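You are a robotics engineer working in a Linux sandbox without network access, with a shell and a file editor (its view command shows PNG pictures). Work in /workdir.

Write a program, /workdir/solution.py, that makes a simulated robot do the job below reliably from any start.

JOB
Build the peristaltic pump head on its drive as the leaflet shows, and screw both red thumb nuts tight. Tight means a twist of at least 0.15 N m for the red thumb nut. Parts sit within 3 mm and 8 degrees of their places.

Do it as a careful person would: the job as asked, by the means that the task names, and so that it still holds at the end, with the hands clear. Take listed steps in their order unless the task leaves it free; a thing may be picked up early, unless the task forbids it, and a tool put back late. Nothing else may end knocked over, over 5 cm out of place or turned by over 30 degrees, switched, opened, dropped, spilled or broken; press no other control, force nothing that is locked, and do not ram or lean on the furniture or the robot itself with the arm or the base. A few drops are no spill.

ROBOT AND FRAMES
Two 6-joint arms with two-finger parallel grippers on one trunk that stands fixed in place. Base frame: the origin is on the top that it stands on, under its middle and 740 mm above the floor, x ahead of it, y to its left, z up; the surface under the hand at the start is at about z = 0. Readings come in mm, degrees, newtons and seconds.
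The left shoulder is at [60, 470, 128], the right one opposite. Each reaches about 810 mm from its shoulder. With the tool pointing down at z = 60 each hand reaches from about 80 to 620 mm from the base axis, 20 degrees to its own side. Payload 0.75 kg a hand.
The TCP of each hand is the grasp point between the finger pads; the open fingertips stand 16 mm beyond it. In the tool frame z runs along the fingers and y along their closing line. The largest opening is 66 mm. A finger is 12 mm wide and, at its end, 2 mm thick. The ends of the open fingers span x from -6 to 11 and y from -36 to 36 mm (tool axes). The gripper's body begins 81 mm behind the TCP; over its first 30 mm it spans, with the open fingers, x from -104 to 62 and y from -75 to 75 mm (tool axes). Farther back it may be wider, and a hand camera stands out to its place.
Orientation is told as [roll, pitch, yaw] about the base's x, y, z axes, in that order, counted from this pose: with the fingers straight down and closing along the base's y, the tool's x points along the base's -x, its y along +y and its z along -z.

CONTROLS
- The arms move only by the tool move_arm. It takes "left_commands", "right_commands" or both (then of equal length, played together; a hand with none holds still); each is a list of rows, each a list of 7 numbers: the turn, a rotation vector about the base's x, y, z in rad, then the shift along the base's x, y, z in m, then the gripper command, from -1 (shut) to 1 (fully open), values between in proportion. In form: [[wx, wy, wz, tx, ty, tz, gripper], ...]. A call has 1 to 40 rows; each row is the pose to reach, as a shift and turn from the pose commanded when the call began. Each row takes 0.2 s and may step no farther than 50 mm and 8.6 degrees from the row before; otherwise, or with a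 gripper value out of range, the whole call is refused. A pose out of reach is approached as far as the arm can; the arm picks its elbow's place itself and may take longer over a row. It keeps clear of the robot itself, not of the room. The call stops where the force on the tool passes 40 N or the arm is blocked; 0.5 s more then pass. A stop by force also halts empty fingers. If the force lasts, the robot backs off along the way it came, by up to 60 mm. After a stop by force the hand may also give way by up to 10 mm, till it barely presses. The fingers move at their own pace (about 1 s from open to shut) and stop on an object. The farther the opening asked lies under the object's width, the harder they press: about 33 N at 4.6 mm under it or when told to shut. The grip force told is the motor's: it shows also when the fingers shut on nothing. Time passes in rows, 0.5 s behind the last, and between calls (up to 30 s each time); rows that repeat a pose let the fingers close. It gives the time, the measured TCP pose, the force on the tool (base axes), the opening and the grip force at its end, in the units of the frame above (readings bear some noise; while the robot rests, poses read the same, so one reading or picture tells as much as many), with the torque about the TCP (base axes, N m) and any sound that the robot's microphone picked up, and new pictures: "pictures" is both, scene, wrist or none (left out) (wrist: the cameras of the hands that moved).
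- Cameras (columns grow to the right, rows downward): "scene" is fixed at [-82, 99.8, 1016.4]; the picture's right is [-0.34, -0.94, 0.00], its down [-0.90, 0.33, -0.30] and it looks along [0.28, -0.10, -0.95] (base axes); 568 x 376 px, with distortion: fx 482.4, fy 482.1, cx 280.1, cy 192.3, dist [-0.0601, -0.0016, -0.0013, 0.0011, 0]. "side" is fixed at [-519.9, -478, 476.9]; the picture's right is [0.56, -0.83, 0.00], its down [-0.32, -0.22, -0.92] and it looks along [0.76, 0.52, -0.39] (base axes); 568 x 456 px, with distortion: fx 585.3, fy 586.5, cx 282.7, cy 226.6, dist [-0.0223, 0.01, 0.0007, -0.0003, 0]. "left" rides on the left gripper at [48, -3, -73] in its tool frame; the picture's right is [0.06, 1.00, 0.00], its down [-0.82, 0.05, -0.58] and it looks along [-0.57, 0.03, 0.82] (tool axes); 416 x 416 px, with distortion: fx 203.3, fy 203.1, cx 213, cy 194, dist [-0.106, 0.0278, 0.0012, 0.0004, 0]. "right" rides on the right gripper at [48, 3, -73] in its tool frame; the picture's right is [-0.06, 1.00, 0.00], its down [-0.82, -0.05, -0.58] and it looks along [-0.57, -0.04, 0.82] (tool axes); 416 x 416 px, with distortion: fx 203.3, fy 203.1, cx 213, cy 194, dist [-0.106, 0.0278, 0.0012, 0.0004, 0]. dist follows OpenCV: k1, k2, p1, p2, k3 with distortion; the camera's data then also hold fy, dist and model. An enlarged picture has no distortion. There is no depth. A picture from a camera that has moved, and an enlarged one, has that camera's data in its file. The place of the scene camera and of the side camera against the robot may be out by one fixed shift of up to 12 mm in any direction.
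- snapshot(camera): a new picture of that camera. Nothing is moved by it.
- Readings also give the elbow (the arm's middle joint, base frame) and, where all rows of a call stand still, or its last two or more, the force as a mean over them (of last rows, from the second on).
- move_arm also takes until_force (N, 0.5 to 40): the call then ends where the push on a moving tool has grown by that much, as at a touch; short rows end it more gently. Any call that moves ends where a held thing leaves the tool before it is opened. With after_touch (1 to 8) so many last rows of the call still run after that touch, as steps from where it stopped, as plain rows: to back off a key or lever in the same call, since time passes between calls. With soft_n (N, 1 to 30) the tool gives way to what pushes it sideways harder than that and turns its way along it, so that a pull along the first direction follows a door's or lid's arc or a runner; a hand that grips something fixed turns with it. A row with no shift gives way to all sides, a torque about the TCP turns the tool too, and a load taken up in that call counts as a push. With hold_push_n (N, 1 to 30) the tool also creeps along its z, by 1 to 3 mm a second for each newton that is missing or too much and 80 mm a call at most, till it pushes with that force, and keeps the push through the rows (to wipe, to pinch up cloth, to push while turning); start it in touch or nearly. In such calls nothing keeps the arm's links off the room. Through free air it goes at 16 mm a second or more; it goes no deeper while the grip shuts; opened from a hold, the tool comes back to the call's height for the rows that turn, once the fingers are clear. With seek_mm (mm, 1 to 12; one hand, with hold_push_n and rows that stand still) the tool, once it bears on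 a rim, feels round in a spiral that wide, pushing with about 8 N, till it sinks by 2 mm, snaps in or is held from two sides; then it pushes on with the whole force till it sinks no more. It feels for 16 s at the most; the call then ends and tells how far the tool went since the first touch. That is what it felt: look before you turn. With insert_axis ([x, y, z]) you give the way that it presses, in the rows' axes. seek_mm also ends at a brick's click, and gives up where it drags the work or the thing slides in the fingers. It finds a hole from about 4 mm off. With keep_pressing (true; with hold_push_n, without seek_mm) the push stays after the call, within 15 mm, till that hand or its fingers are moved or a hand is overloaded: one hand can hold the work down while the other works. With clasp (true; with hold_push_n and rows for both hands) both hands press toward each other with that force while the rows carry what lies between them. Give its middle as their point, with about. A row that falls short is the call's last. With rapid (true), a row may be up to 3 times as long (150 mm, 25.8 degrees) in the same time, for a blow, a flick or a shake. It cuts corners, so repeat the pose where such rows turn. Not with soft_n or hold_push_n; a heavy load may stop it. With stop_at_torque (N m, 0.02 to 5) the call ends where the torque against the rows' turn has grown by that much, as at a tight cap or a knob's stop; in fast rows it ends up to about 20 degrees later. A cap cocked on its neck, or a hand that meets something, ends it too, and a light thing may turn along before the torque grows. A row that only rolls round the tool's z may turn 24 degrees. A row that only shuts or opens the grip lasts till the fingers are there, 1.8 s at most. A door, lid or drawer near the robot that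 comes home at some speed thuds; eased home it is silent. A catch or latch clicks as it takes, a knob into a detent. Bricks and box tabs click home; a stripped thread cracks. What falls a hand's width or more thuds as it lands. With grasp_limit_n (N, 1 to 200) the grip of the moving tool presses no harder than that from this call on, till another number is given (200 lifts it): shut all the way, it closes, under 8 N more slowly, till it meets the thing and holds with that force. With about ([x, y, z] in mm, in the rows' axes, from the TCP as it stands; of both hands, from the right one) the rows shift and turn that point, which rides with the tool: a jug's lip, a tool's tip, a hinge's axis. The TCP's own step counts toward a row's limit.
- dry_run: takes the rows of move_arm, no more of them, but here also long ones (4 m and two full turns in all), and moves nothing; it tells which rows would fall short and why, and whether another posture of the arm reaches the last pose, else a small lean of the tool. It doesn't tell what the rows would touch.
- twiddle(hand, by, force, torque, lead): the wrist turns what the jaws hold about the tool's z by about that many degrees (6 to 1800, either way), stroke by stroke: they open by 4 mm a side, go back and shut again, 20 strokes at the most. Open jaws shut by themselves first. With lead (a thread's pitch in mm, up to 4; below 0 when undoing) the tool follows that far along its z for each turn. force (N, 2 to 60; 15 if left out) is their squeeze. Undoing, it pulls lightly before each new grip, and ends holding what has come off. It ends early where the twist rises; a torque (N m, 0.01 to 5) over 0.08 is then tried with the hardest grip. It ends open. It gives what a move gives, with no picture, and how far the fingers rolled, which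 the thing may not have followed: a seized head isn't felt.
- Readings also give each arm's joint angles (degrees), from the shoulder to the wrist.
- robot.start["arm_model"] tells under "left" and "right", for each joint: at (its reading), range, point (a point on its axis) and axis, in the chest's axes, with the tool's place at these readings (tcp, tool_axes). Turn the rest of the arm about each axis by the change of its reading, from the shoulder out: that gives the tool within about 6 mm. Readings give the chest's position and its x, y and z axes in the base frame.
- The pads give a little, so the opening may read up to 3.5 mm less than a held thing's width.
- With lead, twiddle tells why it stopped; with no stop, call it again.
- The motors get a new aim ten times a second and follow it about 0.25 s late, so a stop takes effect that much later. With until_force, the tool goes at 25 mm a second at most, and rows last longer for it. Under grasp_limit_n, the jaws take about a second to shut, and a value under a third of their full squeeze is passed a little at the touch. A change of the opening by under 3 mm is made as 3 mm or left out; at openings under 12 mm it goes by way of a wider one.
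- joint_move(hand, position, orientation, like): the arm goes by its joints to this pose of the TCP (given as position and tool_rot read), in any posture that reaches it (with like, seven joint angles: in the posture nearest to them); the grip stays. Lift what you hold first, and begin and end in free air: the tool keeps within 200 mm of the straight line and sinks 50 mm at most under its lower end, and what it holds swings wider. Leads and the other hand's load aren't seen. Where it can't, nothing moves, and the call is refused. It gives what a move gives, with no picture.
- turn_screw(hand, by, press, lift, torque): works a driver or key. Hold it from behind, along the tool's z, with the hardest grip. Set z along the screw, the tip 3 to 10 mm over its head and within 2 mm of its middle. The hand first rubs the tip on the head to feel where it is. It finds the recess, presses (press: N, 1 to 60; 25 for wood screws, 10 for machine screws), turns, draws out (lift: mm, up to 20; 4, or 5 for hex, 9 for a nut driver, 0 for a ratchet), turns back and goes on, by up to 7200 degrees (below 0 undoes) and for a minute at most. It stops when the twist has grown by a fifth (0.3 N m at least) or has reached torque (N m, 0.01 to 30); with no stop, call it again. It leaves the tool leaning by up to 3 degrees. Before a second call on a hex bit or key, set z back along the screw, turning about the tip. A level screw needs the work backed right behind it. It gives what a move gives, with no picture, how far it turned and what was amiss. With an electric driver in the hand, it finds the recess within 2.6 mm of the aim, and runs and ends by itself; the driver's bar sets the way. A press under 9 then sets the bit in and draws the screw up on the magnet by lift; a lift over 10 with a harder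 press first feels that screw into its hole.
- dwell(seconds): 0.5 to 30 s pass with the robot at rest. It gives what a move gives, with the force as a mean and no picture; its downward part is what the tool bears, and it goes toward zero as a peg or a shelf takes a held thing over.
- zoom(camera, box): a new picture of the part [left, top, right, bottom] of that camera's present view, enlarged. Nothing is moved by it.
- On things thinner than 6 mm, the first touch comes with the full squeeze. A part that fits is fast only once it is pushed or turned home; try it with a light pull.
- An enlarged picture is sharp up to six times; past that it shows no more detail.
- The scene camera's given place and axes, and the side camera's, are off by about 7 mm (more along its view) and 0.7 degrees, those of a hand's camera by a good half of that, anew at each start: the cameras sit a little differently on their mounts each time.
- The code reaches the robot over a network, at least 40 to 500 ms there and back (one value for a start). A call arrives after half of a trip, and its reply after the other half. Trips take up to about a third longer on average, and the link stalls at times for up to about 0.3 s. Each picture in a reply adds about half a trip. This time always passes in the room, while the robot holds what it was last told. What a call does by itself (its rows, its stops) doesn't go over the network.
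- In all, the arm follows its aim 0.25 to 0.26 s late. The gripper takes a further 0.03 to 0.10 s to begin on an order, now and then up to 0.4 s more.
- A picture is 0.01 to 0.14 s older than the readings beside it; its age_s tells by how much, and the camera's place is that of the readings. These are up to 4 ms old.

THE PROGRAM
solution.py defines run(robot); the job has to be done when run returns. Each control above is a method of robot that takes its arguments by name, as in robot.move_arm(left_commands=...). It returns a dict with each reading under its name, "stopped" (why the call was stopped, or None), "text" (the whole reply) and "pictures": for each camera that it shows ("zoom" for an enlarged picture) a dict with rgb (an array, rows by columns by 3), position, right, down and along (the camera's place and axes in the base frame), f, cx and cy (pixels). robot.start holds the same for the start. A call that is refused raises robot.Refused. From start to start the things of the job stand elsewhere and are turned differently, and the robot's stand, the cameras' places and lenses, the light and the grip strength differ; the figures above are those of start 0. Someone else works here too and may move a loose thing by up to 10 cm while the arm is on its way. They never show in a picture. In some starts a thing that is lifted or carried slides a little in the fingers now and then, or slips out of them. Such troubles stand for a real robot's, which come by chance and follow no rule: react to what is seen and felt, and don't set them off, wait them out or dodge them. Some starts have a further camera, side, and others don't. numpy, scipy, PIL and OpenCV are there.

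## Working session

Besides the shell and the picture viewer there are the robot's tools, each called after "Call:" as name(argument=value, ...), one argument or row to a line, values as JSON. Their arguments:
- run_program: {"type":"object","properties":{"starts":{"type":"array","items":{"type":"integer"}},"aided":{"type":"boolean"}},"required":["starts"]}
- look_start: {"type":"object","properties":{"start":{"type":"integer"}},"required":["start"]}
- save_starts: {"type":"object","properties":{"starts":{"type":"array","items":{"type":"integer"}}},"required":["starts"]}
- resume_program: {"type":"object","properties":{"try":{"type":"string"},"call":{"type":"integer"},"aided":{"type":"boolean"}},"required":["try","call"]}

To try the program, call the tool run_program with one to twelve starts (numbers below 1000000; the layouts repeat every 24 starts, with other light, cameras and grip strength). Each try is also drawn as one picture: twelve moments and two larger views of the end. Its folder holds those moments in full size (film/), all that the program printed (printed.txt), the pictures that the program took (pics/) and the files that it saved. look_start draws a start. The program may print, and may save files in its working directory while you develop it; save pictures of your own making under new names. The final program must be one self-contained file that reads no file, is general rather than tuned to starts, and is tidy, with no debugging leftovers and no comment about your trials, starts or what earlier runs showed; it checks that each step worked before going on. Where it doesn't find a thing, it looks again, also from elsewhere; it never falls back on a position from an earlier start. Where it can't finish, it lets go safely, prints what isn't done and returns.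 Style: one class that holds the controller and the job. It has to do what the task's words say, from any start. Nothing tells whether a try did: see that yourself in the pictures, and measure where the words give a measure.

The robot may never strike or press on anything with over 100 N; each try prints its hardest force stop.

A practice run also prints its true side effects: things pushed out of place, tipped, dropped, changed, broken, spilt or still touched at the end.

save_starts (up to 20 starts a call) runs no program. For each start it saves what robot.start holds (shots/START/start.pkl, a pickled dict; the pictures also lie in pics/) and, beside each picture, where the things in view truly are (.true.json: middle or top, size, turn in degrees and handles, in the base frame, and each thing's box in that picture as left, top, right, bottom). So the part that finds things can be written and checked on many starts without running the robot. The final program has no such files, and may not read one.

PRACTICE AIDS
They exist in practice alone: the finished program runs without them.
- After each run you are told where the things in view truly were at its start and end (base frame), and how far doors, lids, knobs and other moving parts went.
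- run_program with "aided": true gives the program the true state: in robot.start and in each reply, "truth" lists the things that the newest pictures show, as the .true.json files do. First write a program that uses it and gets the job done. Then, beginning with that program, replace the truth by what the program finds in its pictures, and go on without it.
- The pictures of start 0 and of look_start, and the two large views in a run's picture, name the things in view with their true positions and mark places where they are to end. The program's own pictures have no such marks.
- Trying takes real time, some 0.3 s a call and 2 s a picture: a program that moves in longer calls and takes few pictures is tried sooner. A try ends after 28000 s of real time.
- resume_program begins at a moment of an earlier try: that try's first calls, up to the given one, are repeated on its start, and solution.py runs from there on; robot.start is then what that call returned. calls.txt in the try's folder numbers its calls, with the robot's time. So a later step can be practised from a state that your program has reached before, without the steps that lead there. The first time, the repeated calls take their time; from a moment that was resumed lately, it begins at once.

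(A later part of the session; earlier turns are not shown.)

```bash
cd /workdir && wc -l src/*.py devtail.py && cat build.sh
```

```text
   14 src/0_head.py
  360 src/a_vision.py
  156 src/b_parts.py
  245 src/c_arms.py
  158 src/d_finding.py
  155 src/e_planning.py
  493 src/m_control.py
   96 devtail.py
 1677 total
#!/bin/bash
# usage: build.sh [tail files]
cd /workdir; cat src/*.py "$@" > solution.py; python3 -m py_compile solution.py && wc -l solution.py
```

```bash
cd /workdir && cat src/m_control.py
```

```text
# ---------------------------------------------------------------- the controller and the job

# The heights above its seat at which a part meets the pins or the shaft that it goes on, and its holes.
ENTRIES = {"rotor": (46.5, 23.0), "roller": (26.0,), "plate": (21.0, 6.5), "cassette": (36.5, 14.0), "nut": (0.0,)}
HOLES = {"plate": PINS, "cassette": (STUD, *DOWELS)}
# Where a hand goes to look the table over: x, y to its own side, and the way that its camera faces.
LOOKOUTS = [(130, 280, -90), (170, 70, -90), (240, 100, 0), (200, 0, -45), (230, 260, 0), (120, 180, 170),
            (200, 150, 90), (60, 200, -130), (330, 330, 20), (0, 260, 150)]


class PumpBuilder:
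    def __init__(self, robot):
        self.robot = robot
        self.arms = [new_arm(name, robot.start) for name in ("right", "left")]
        self.mast = new_thing("mast", np.eye(4), 15.0)
        self.feet = [new_thing("arm foot", arm.guard.pose, 3.0) for arm in self.arms]
        self.things, self.mounted = [self.mast, *self.feet], []
        self.drive, self.table, self.at_work, self.last_seen = None, None, None, {}

    def others(self, *spared):
        return [thing for thing in self.things if not any(thing is one for one in spared)]

    def loose(self, *kinds):
        return [thing for thing in self.things if thing.loose and thing.kind in kinds]

    def screens(self, *spared):
        return [(thing.shape, thing.pose, min(thing.doubt, 4.0) + 0.4) for thing in self.others(*spared)
                if thing.kind != "rest"]

    # -------- moving

    def heard(self, reply):
        for arm in self.arms:
            take_readings(arm, reply)
        return reply

    def steer(self, arm, stations, opening=None, hold=1, **options):
        """Take the joints through stations, the last of which is held for some rows more; tell why it stopped."""
        if opening is not None:
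            arm.asked = opening
        poses, lead = commands(arm, stations)
        poses += poses[-1:] * hold
        start, stopped = arm.joints, None
        while len(poses) > 1 and not stopped:
            rows, poses = rows_of(poses[:37], arm.asked), poses[36:]
            stopped = self.heard(self.robot.move_arm(**{arm.name + "_commands": rows}, **options))["stopped"]
        limit = play(arm, arm.joints)
        if stopped:
            lead = np.zeros(6)
        elif np.abs(arm.joints - start).max() < 0.05:
            lead = lead + stations[-1] - arm.joints
        arm.lead = np.clip(lead, -limit, limit)
        if arm.load and not arm.asked and arm.opening < arm.load.width - 5:
            self.lose(arm)
        return stopped

    def lose(self, arm):
        part, arm.load = arm.load, None
        self.last_seen[part.kind] = true_pose(arm)[:3, 3]
        raise RuntimeError("the %s has slipped out of the hand" % part.kind)

    def slide(self, arm, goal, pace=10.0, **options):
        return self.steer(arm, joints_along(arm, glide(arm, true_pose(arm), goal, pace)), **options)

    def set_jaws(self, arm, opening):
        self.steer(arm, [arm.joints], opening, hold=0)

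    def settle(self, arm, goal, slack, points=((0.0, 0.0, FINGERTIP),)):
        """Edge up to a pose till some points of the tool are within slack (mm) of their places, sideways."""
        for _ in range(6):
            now = true_pose(arm)
            shifts, spin = carry(goal, points) - carry(now, points), gap(now, goal)[3:]
            if np.linalg.norm(shifts[:, :2], axis=1).max() < slack and abs(shifts[0, 2]) < 2 and np.linalg.norm(spin) < 0.016:
                break
            if np.abs(shifts).max() > 5 or np.linalg.norm(spin) > 0.04:
                self.slide(arm, goal, 8.0)
            else:
                self.steer(arm, [trimmed(arm, np.concatenate([shifts.mean(0), spin]), np.mean(points, axis=0))])

    def press_on(self, arm, goal, force):
        """Move gently to a pose, unless something is in the way; tell by how much the hand stays above it."""
        for _ in range(3):
            stopped = self.slide(arm, goal, 4.0, until_force=force)
            above = true_pose(arm)[2, 3] - goal[2, 3]
            if stopped or above < 1.2:
                break
        return above

    def may_go(self, arm, poses):
        """Whether the robot would follow these poses, which it doesn't where it might meet itself."""
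        rows = rows_of(commands(arm, joints_along(arm, poses))[0], arm.asked)
        return not any(key.endswith("fall short") for key in self.robot.dry_run(**{arm.name + "_commands": rows}))

    def travel(self, arm, goal, opening=None):
        """Go to a pose through the open, once the other arm is out of the way."""
        if self.at_work and self.at_work is not arm:
            self.park(self.at_work)
        self.at_work = arm
        opening = arm.asked if opening is None else opening
        path = route(arm, goal, max(opening, arm.opening), self.things)
        if path is None:
            raise RuntimeError("no free way for the %s hand" % arm.name)
        stopped = self.steer(arm, joints_along(arm, path), opening, hold=2)
        if stopped:
            raise RuntimeError("the %s hand was stopped on its way" % arm.name)

    def park(self, arm):
        self.travel(arm, tool_pose([200, 360 * arm.side, 300], -45 * arm.side), None if arm.load else FULL_OPENING)
        self.at_work = None

    def go_over(self, arm, point, height, yaw):
        """Go, fingers down, to the free place nearest to the one above a point."""
        for pose in within_reach(arm, np.array([point[0], point[1], height], float), yaw):
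            if room(arm, pose, FULL_OPENING, [*self.things, arm.guard]) > WIDE_BERTH:
                return self.travel(arm, pose, FULL_OPENING)
        raise RuntimeError("no free place to look from")

    def face(self, point, height):
        """Bring the nearer hand's camera to bear on a point, and give that arm."""
        arm = min(self.arms, key=lambda arm: np.linalg.norm(arm.shoulder - point))
        outward = unit((point - arm.shoulder) * [1, 1, 0])
        self.go_over(arm, point - 0.3 * height * outward, point[2] + height, np.degrees(np.arctan2(outward[1], outward[0])))
        return arm

    # -------- looking

    def seen_by(self, arm, picture):
        view = view_of(picture)
        view.arm, view.joints, view.opening = arm, arm.joints, arm.opening
        placed(view)
        if arm.load:
            view.screens.append((arm.load.shape, view.tool @ arm.load.in_tool, 1.0))
        return view

    def look(self, arm):
        return self.seen_by(arm, self.robot.snapshot(camera=arm.name)["pictures"][arm.name])

    def zoom(self, arm, point, radius):
        """An enlarged picture of what lies within a radius of a point."""
        lens, size = arm.lens, arm.lens.rgb.shape[0]
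        lens.pose = true_pose(arm) @ arm.mount
        ring = project(lens, point + radius * np.vstack([lens.pose[:3, :2].T, -lens.pose[:3, :2].T]))
        half = float(np.clip(np.ptp(ring, axis=0).max() / 2, size / 12, size / 2))
        x, y = np.clip((ring.min(0) + ring.max(0)) / 2, half, size - half).tolist()
        reply = self.robot.zoom(camera=arm.name, box=[x - half, y - half, x + half, y + half])
        return self.seen_by(arm, reply["pictures"]["zoom"])

    def place_camera(self, arm):
        """Find out how the camera sits on the hand; tell whether that worked."""
        mount = camera_mount(arm, self.zoom(arm, carry(true_pose(arm), [0, 0, 8]), 50))
        if mount is not None:
            arm.mount = mount
        return mount is not None

    def sight_drive(self, arm, wide):
        """A sighting of the drive, if the arm's wide view shows its collar."""
        for pixel in blobs(wide, "brass")[:3]:
            fit = fit_drive(wide, pixel)
            if fit.share > LIKELY:
                view = self.zoom(arm, carry(fit.pose, [0, 14, DECK]), 105)
                fit = fit_shape(SHAPES["drive"], fit.pose, view, (3, 2, 1, 0.6), (3, 3, 4, 3, 3, 3))
                if fit.share > LIKELY:
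                    return sighting(view, fit)
        return None

    def survey(self):
        """Look the table over with both hands, and learn from the drive how the arms differ from their readings."""
        for arm in self.arms:
            self.park(arm)
        views, sightings = [], []
        for arm in self.arms:
            known, found = False, None
            for number, (x, y, yaw) in enumerate(LOOKOUTS):
                if number >= 2 and found:
                    break
                self.go_over(arm, (x, y * arm.side), 300, yaw * arm.side)
                known = known or self.place_camera(arm)
                views.append(self.look(arm))
                if number == 0:
                    arm.table = table_colour(views[-1])
                elif known:
                    found = self.sight_drive(arm, views[-1])
            if not found:
                raise RuntimeError("the %s hand doesn't find the drive" % arm.name)
            sightings.append(found)
            if not self.drive:
                self.drive = new_thing("drive", np.eye(4))
                self.things.append(self.drive)
            self.drive.pose = calibrate(self.arms, sightings)
            for height, yaw in ((215, -10), (190, -150)):
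                self.go_over(arm, middle_of(self.drive), height, yaw * arm.side)
                view = self.zoom(arm, carry(self.drive.pose, [0, 14, DECK]), 105)
                fit = fit_shape(self.drive.shape, self.drive.pose, view, (16, 8, 4, 2, 1, 0.6), (12, 12, 8, 4, 4, 5))
                if fit.share > LIKELY:
                    sightings.append(sighting(view, fit))
                    self.drive.pose = calibrate(self.arms, sightings)
        self.map_table([placed(view) for view in views])

    def map_table(self, views):
        for view in views:
            self.refresh(self.mast, view, 6.0)
        for arm in self.arms:
            arm.guard.pose[:2, 3] = arm.shoulder[:2] + arm.errors[6:8]
        self.table = chart(views, "table", 0.0, self.screens())
        for kind, stencil, radius, least in (("leaflet", leaflet_stencil, 290, LIKELY), ("rest", rest_stencil, 112, SURE)):
            agreement, pose = best_match(self.table, stencil, radius)
            if agreement > least:
                self.things.append(new_thing(kind, pose, 10.0 if kind == "leaflet" else 6.0))
        self.take_stock(views)

    def refresh(self, thing, view, doubt):
        """Bring the place of a thing up to date, if a wide view shows it near where it was."""
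        reach = thing.doubt + 6
        fit = fit_shape(thing.shape, thing.pose, view, (reach, reach / 2, 2.6, 2.0), (reach, reach, 1.5, 0.3, 0.3, 3),
                        self.screens(thing))
        if fit.share > LIKELY and fit.count > 20:
            thing.pose, thing.doubt = fit.pose, doubt

    def take_stock(self, views):
        """Note the loose parts that these views show and that aren't known yet."""
        held = [arm.load for arm in self.arms if arm.load]
        if not any(thing.kind == "cassette" for thing in self.things + held):
            agreement, pose = best_match(chart(views, "dark", 24.0, self.screens()), cassette_stencil, 100)
            if agreement > LIKELY:
                self.things.append(new_thing("cassette", pose, 5.0, True))
        for colour in ("blue", "red", "light"):
            patches = [(rays(view, [pixel])[0, 2], view, pixel) for view in views for pixel in blobs(view, colour)]
            for _, view, pixel in sorted(patches, key=lambda patch: patch[0]):
                place, screens = on_level(view, [pixel], PATCHES[colour][0]), self.screens(*self.loose(*COLOUR))
                twins = [thing for thing in self.things if COLOUR.get(thing.kind) == colour
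                         and np.linalg.norm(middle_of(thing) - place) < thing.shape.radius + 2 * thing.doubt]
                if not twins and not screened(place, view.pose[:3, 3], screens + view.screens[2:])[0]:
                    fit = recognise(view, colour, pixel, screens)
                    if fit:
                        self.things.append(new_thing(fit.kind, fit.pose, 5.0, True))
                        self.things[-1].share = fit.share

    def review(self, arm, point, *spared):
        """Bring what lies round a point up to date."""
        view = self.look(arm)
        for thing in self.others(*spared, *self.mounted):
            if thing.shape.edges and thing is not self.drive \
                    and distance(thing.shape.solids, carry(inverse(thing.pose), point)) < 70:
                self.refresh(thing, view, 1.5)
        self.take_stock([view])

    def examine(self, arm, part):
        """Look at a loose part from close by and bring its pose up to date; forget it if it isn't there."""
        view = self.zoom(arm, middle_of(part), part.shape.radius + 14 + 3 * part.doubt)
        screens = [(thing.shape, thing.pose, 0.5) for thing in self.others(part) if not thing.loose]
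        upright = tilt_of(part.pose) < 5
        guess = frame(about_z(yaw_of(part.pose)), part.pose[:3, 3]) if upright else part.pose
        spread = (8, 8, 4, 1.5, 1.5, 8) if upright else (8, 8, 4, 6, 6, 8)
        fit = best_fit(part.kind, [guess], view, 5 + 2 * part.doubt, spread, screens)
        if part.kind in COLOUR and not (upright and fit.share > SURE and filled(view, part.kind, fit.pose) > 0.6):
            near = [pixel for pixel in blobs(view, COLOUR[part.kind])
                    if np.linalg.norm(on_level(view, [pixel], middle_of(part)[2]) - middle_of(part)) < 35]
            other = recognise(view, COLOUR[part.kind], near[0], screens) if near else None
            if other and other.merit > merit(fit):
                fit, part.kind, part.shape = other, other.kind, SHAPES[other.kind]
        if fit.share < LIKELY:
            self.things, self.last_seen[part.kind] = self.others(part), middle_of(part)
            return False
        part.pose, part.doubt = fit.pose, 0.0
        return True

    def find(self, kind):
        """The likeliest loose part of a kind; if none is known, the hands go looking for one."""
        if not self.loose(kind) and kind in self.last_seen:
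            self.take_stock([self.look(self.face(self.last_seen.pop(kind) * [1, 1, 0], 240))])
        for arm in sorted(self.arms, key=lambda arm: arm is not self.at_work):
            for x, y, yaw in LOOKOUTS[:2]:
                if not self.loose(kind):
                    self.go_over(arm, (x, y * arm.side), 300, yaw * arm.side)
                    self.take_stock([self.look(arm)])
        for arm in sorted(self.arms, key=lambda arm: arm is not self.at_work):
            for x, y, yaw in LOOKOUTS[2:]:
                if not self.loose(kind):
                    self.go_over(arm, (x, y * arm.side), 240, yaw * arm.side)
                    self.take_stock([self.look(arm)])
        if not self.loose(kind):
            raise LookupError("no %s is to be seen" % kind)
        return min(self.loose(kind), key=lambda part: (len(part.barred) > 8, part.doubt > 0 and tilt_of(part.pose) > 45))

    def check_load(self, arm):
        """See how the held part sits in the fingers."""
        part = arm.load
        view = self.zoom(arm, carry(true_pose(arm) @ part.in_tool, part.shape.middle), part.shape.radius + 10)
        view.pose, view.screens = arm.mount, [(finger, np.eye(4), margin) for finger, _, margin in view.screens[:2]]
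        fit = fit_shape(part.shape, part.in_tool, view, (4, 2, 1, 0.6), (3, 0.5, 2, 1, 3, 3))
        if fit.share < SURE:
            guesses = [nudged(part.in_tool, np.array([x, 0, z, 0, tip, 0])) for x, z in ((0, 0), (0, 5), (5, 0), (-5, 0))
                       for tip in (0.0, 0.25, -0.25)]
            fit = max(fit, best_fit(part.kind, guesses, view, 7.0, (5, 0.5, 5, 1, 10, 6)), key=merit)
        if fit.share < LIKELY:
            raise RuntimeError("the %s isn't made out in the fingers" % part.kind)
        part.in_tool = fit.pose

    def check_base(self, arm, base):
        """See where the drive, with all that is on it, is from here; and the rotor, if that is the base."""
        view = self.zoom(arm, carry(self.drive.pose, [0, 14, DECK]), 90)
        fit = fit_shape(self.drive.shape, self.drive.pose, view, (5, 2.5, 1, 0.6), (3, 3, 1.5, 0.5, 0.5, 2),
                        self.screens(self.drive))
        if fit.share < LIKELY:
            raise RuntimeError("the drive isn't where it was")
        shift = fit.pose @ inverse(self.drive.pose)
        for thing in [self.drive, *self.mounted]:
            thing.pose = shift @ thing.pose
        if base is not self.drive:
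            fit = fit_shape(base.shape, base.pose, self.zoom(arm, middle_of(base), 42), (2, 1, 0.6),
                            (1, 1, 0.5, 0.5, 0.5, 2), self.screens(base))
            if fit.share > LIKELY and fit.count > 60:
                base.pose = fit.pose

    # -------- handling parts

    def stages(self, part, seats):
        """Places on the table to set a part down at, from where a hand can bring it to one of the seats."""
        things, places = self.others(part), []
        for spot in free_spots(self.table, part.shape.radius, self.arms, things):
            for yaw in range(0, SYMMETRY[part.kind], 30):
                place = frame(about_z(yaw), spot - about_z(yaw) @ part.shape.middle * [1, 1, 0])
                onward = best_transfer(self.arms, new_thing(part.kind, place), seats, things, part.kind == "nut")
                if onward:
                    places.append((onward.cost, place))
        cheapest = min([cost for cost, _ in places], default=0.0)
        return [place for cost, place in places if cost < cheapest + 4]

    def fetch(self, kind, seats):
        """Take one step toward having a part of this kind in a hand."""
        part = self.find(kind)
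        way = None
        if not part.doubt or tilt_of(part.pose) < 5:
            way = best_transfer(self.arms, part, seats, self.others(part), kind == "nut")
            if not way or way.cost > 14:
                way = best_transfer(self.arms, part, self.stages(part, seats), self.others(part)) or way
        if way:
            self.take(way.arm, part, way.grip)
        elif part.doubt:
            arm = self.face(middle_of(part), 90)
            if self.examine(arm, part):
                self.review(arm, middle_of(part), part)
        else:
            raise LookupError("no hand can get hold of the %s" % kind)

    def take(self, arm, part, grip):
        """Pick a part up, unless a close look shows that it has to be done otherwise."""
        expected, kind = part.pose @ grip.tool, part.kind
        self.travel(arm, backed_off(expected, STANDOFF), grip.opening)
        found = self.examine(arm, part)
        self.review(arm, middle_of(part), part)
        tool = part.pose @ grip.tool
        change = gap(expected, tool)
        if not found or part.kind != kind or np.linalg.norm(change[:3]) > 18 or np.linalg.norm(change[3:]) > 0.25 \
                or hold_cost(arm, part, part.pose, tool, grip.opening, self.others(part), backed_off) == np.inf:
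            return
        if not self.may_go(arm, [backed_off(tool, length) for length in (24, 12, 0, -2)]):
            part.barred.append(tool)
            return
        self.settle(arm, backed_off(tool, 24), 1.0)
        if self.press_on(arm, tool, 14) < 2.5:
            self.settle(arm, tool, 1.5)
            in_tool = inverse(true_pose(arm)) @ part.pose
            self.set_jaws(arm, 0.0)
            if abs(arm.opening + 1.5 - grip.width) < 3:
                in_tool[1, 3] -= carry(in_tool @ grip.tool, [0, 0, 10])[1]
                part.in_tool, part.width, part.opening, part.barred = in_tool, grip.width, grip.opening, []
                arm.load, self.things = part, self.others(part)
                self.slide(arm, raised(tool, STANDOFF if lowest(part.shape, part.pose) > DECK else 30))
                self.check_load(arm)
                return
            self.set_jaws(arm, grip.opening)
        part.barred.append(tool)
        part.doubt = 3.0
        self.slide(arm, backed_off(tool, STANDOFF))

    def let_go(self, arm):
        part, arm.load = arm.load, None
        part.pose, part.doubt = true_pose(arm) @ part.in_tool, 2.0
        self.things.append(part)
        self.set_jaws(arm, part.opening)
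        self.slide(arm, raised(true_pose(arm), STANDOFF), hold=2)

    def set_down(self, arm, places):
        """Put the held part on the table."""
        part = arm.load
        pose = best_put(arm, part, part.in_tool, part.opening, places, self.things)[1]
        if pose is None:
            raise RuntimeError("no place to set the %s down" % part.kind)
        self.travel(arm, raised(pose, STANDOFF) @ inverse(part.in_tool))
        self.check_load(arm)
        goal = pose @ inverse(part.in_tool)
        self.settle(arm, raised(goal, 12), 2.0)
        self.press_on(arm, raised(goal, -12), 10)
        self.let_go(arm)

    def line_up(self, arm, base, seat, height):
        """Hold the part at a height above its seat on the base, by sight; give the tool's pose for the seat."""
        part, goal = arm.load, None
        for _ in range(3):
            self.check_load(arm)
            self.check_base(arm, base)
            spin, step = yaw_of(inverse(base.pose @ seat) @ true_pose(arm) @ part.in_tool), SYMMETRY[part.kind]
            last = goal
            goal = base.pose @ seat @ frame(about_z(spin if step < 90 else spin - wrap(spin, step))) @ inverse(part.in_tool)
            self.settle(arm, raised(goal, height), 0.6, holes_of(part))
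            if last is not None and np.abs(carry(goal, holes_of(part)) - carry(last, holes_of(part))).max() < 1.0:
                break
        return goal

    def insert(self, arm, goal):
        """Lower the held part over its pins, lining it up before each entry; tell whether it went home."""
        entries = ENTRIES[arm.load.kind]
        for entry, following in zip(entries, [*entries[1:], -4.0]):
            self.settle(arm, raised(goal, entry + 3), 0.7, holes_of(arm.load))
            for height in (entry - 6, following + 3):
                if self.press_on(arm, raised(goal, height), 18) > 3.0:
                    return False
        return True

    def seated(self, arm, part, seat):
        """See where a part has come to rest after it was let go; tell whether that is its seat."""
        view = self.zoom(arm, carry(seat, part.shape.middle), part.shape.radius + 14)
        step, spin = SYMMETRY[part.kind], yaw_of(inverse(seat) @ part.pose)
        seat, screens = seat @ frame(about_z(spin - wrap(spin, step))), self.screens(part)
        fit = max((fit_shape(part.shape, raised(seat, height), view, (3, 2, 1, 0.6), (2, 2, 3, 2, 2, 3), screens)
                   for height in np.arange(0, ENTRIES[part.kind][0] + 6, 5)), key=merit)
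        if fit.share < LIKELY:
            self.things, self.last_seen[part.kind] = self.others(part), seat[:3, 3]
            return False
        part.pose, part.doubt = fit.pose, 0.0
        miss = gap(seat, fit.pose)
        return np.linalg.norm(miss[:3]) < 2.0 and np.linalg.norm(miss[3:5]) < 0.06

    def mount(self, arm, base, seats):
        """Put the held part on one of the seats, or else on the table; give that seat once the part is on it."""
        part, places = arm.load, [base.pose @ seat for seat in seats]
        cost, pose, place = best_put(arm, part, part.in_tool, part.opening, places, self.things)
        if cost > 14 or (part.kind == "nut" and tilt_of(part.in_tool) < 174):
            return self.set_down(arm, self.stages(part, places))
        seat, entry = next(seat for seat, one in zip(seats, places) if one is place), ENTRIES[part.kind][0]
        self.travel(arm, raised(pose, entry + 14) @ inverse(part.in_tool))
        for _ in range(4):
            goal = self.line_up(arm, base, seat, entry + 4)
            if part.kind == "nut":
                return self.screw_on(arm, goal, seat)
            if self.insert(arm, goal):
                break
            self.slide(arm, raised(goal, entry + 8), 6.0)
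        else:
            return self.set_down(arm, self.stages(part, places))
        self.let_go(arm)
        if self.seated(arm, part, base.pose @ seat):
            part.loose = False
            self.mounted.append(part)
            return seat
        return None

    def screw_on(self, arm, goal, seat):
        raise LookupError("nut")

    def fit_part(self, kind):
        """Fit one part of a kind, starting over after each setback."""
        base = self.mounted[0] if kind in ("roller", "plate") else self.drive
        seats = [seat for seat in (frame(None, offset) for offset in SEATS[kind])
                 if not any(part.kind == kind and np.linalg.norm((part.pose - base.pose @ seat)[:2, 3]) < 5
                            for part in self.mounted)]
        for _ in range(24):
            arm = next((arm for arm in self.arms if arm.load), None)
            try:
                if not arm:
                    self.fetch(kind, [base.pose @ seat for seat in seats])
                elif self.mount(arm, base, seats) is not None:
                    return
            except RuntimeError as trouble:
                print(trouble)
        raise LookupError("the %s doesn't go on" % kind)

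    def build(self):
        if not self.drive:
            self.survey()
        for kind in ORDER[len(self.mounted):]:
            self.fit_part(kind)


def holes_of(part):
    """Where the mouths of a held part's holes are, in the tool's frame."""
    return carry(part.in_tool, [(*hole, 0.0) for hole in HOLES.get(part.kind, [(0, 0)])])


ORDER = ["rotor", "roller", "roller", "roller", "roller", "plate", "cassette", "nut", "nut"]
SEATS = {"rotor": [(0, 0, COLLAR)], "roller": [(*pin, ROTOR_DISC) for pin in PINS], "plate": [(0, 0, ROTOR_HUB)],
         "cassette": [(0, 0, DECK)], "nut": [(0, 0, SHAFT_TOP), (*STUD, STUD_TOP)]}
```

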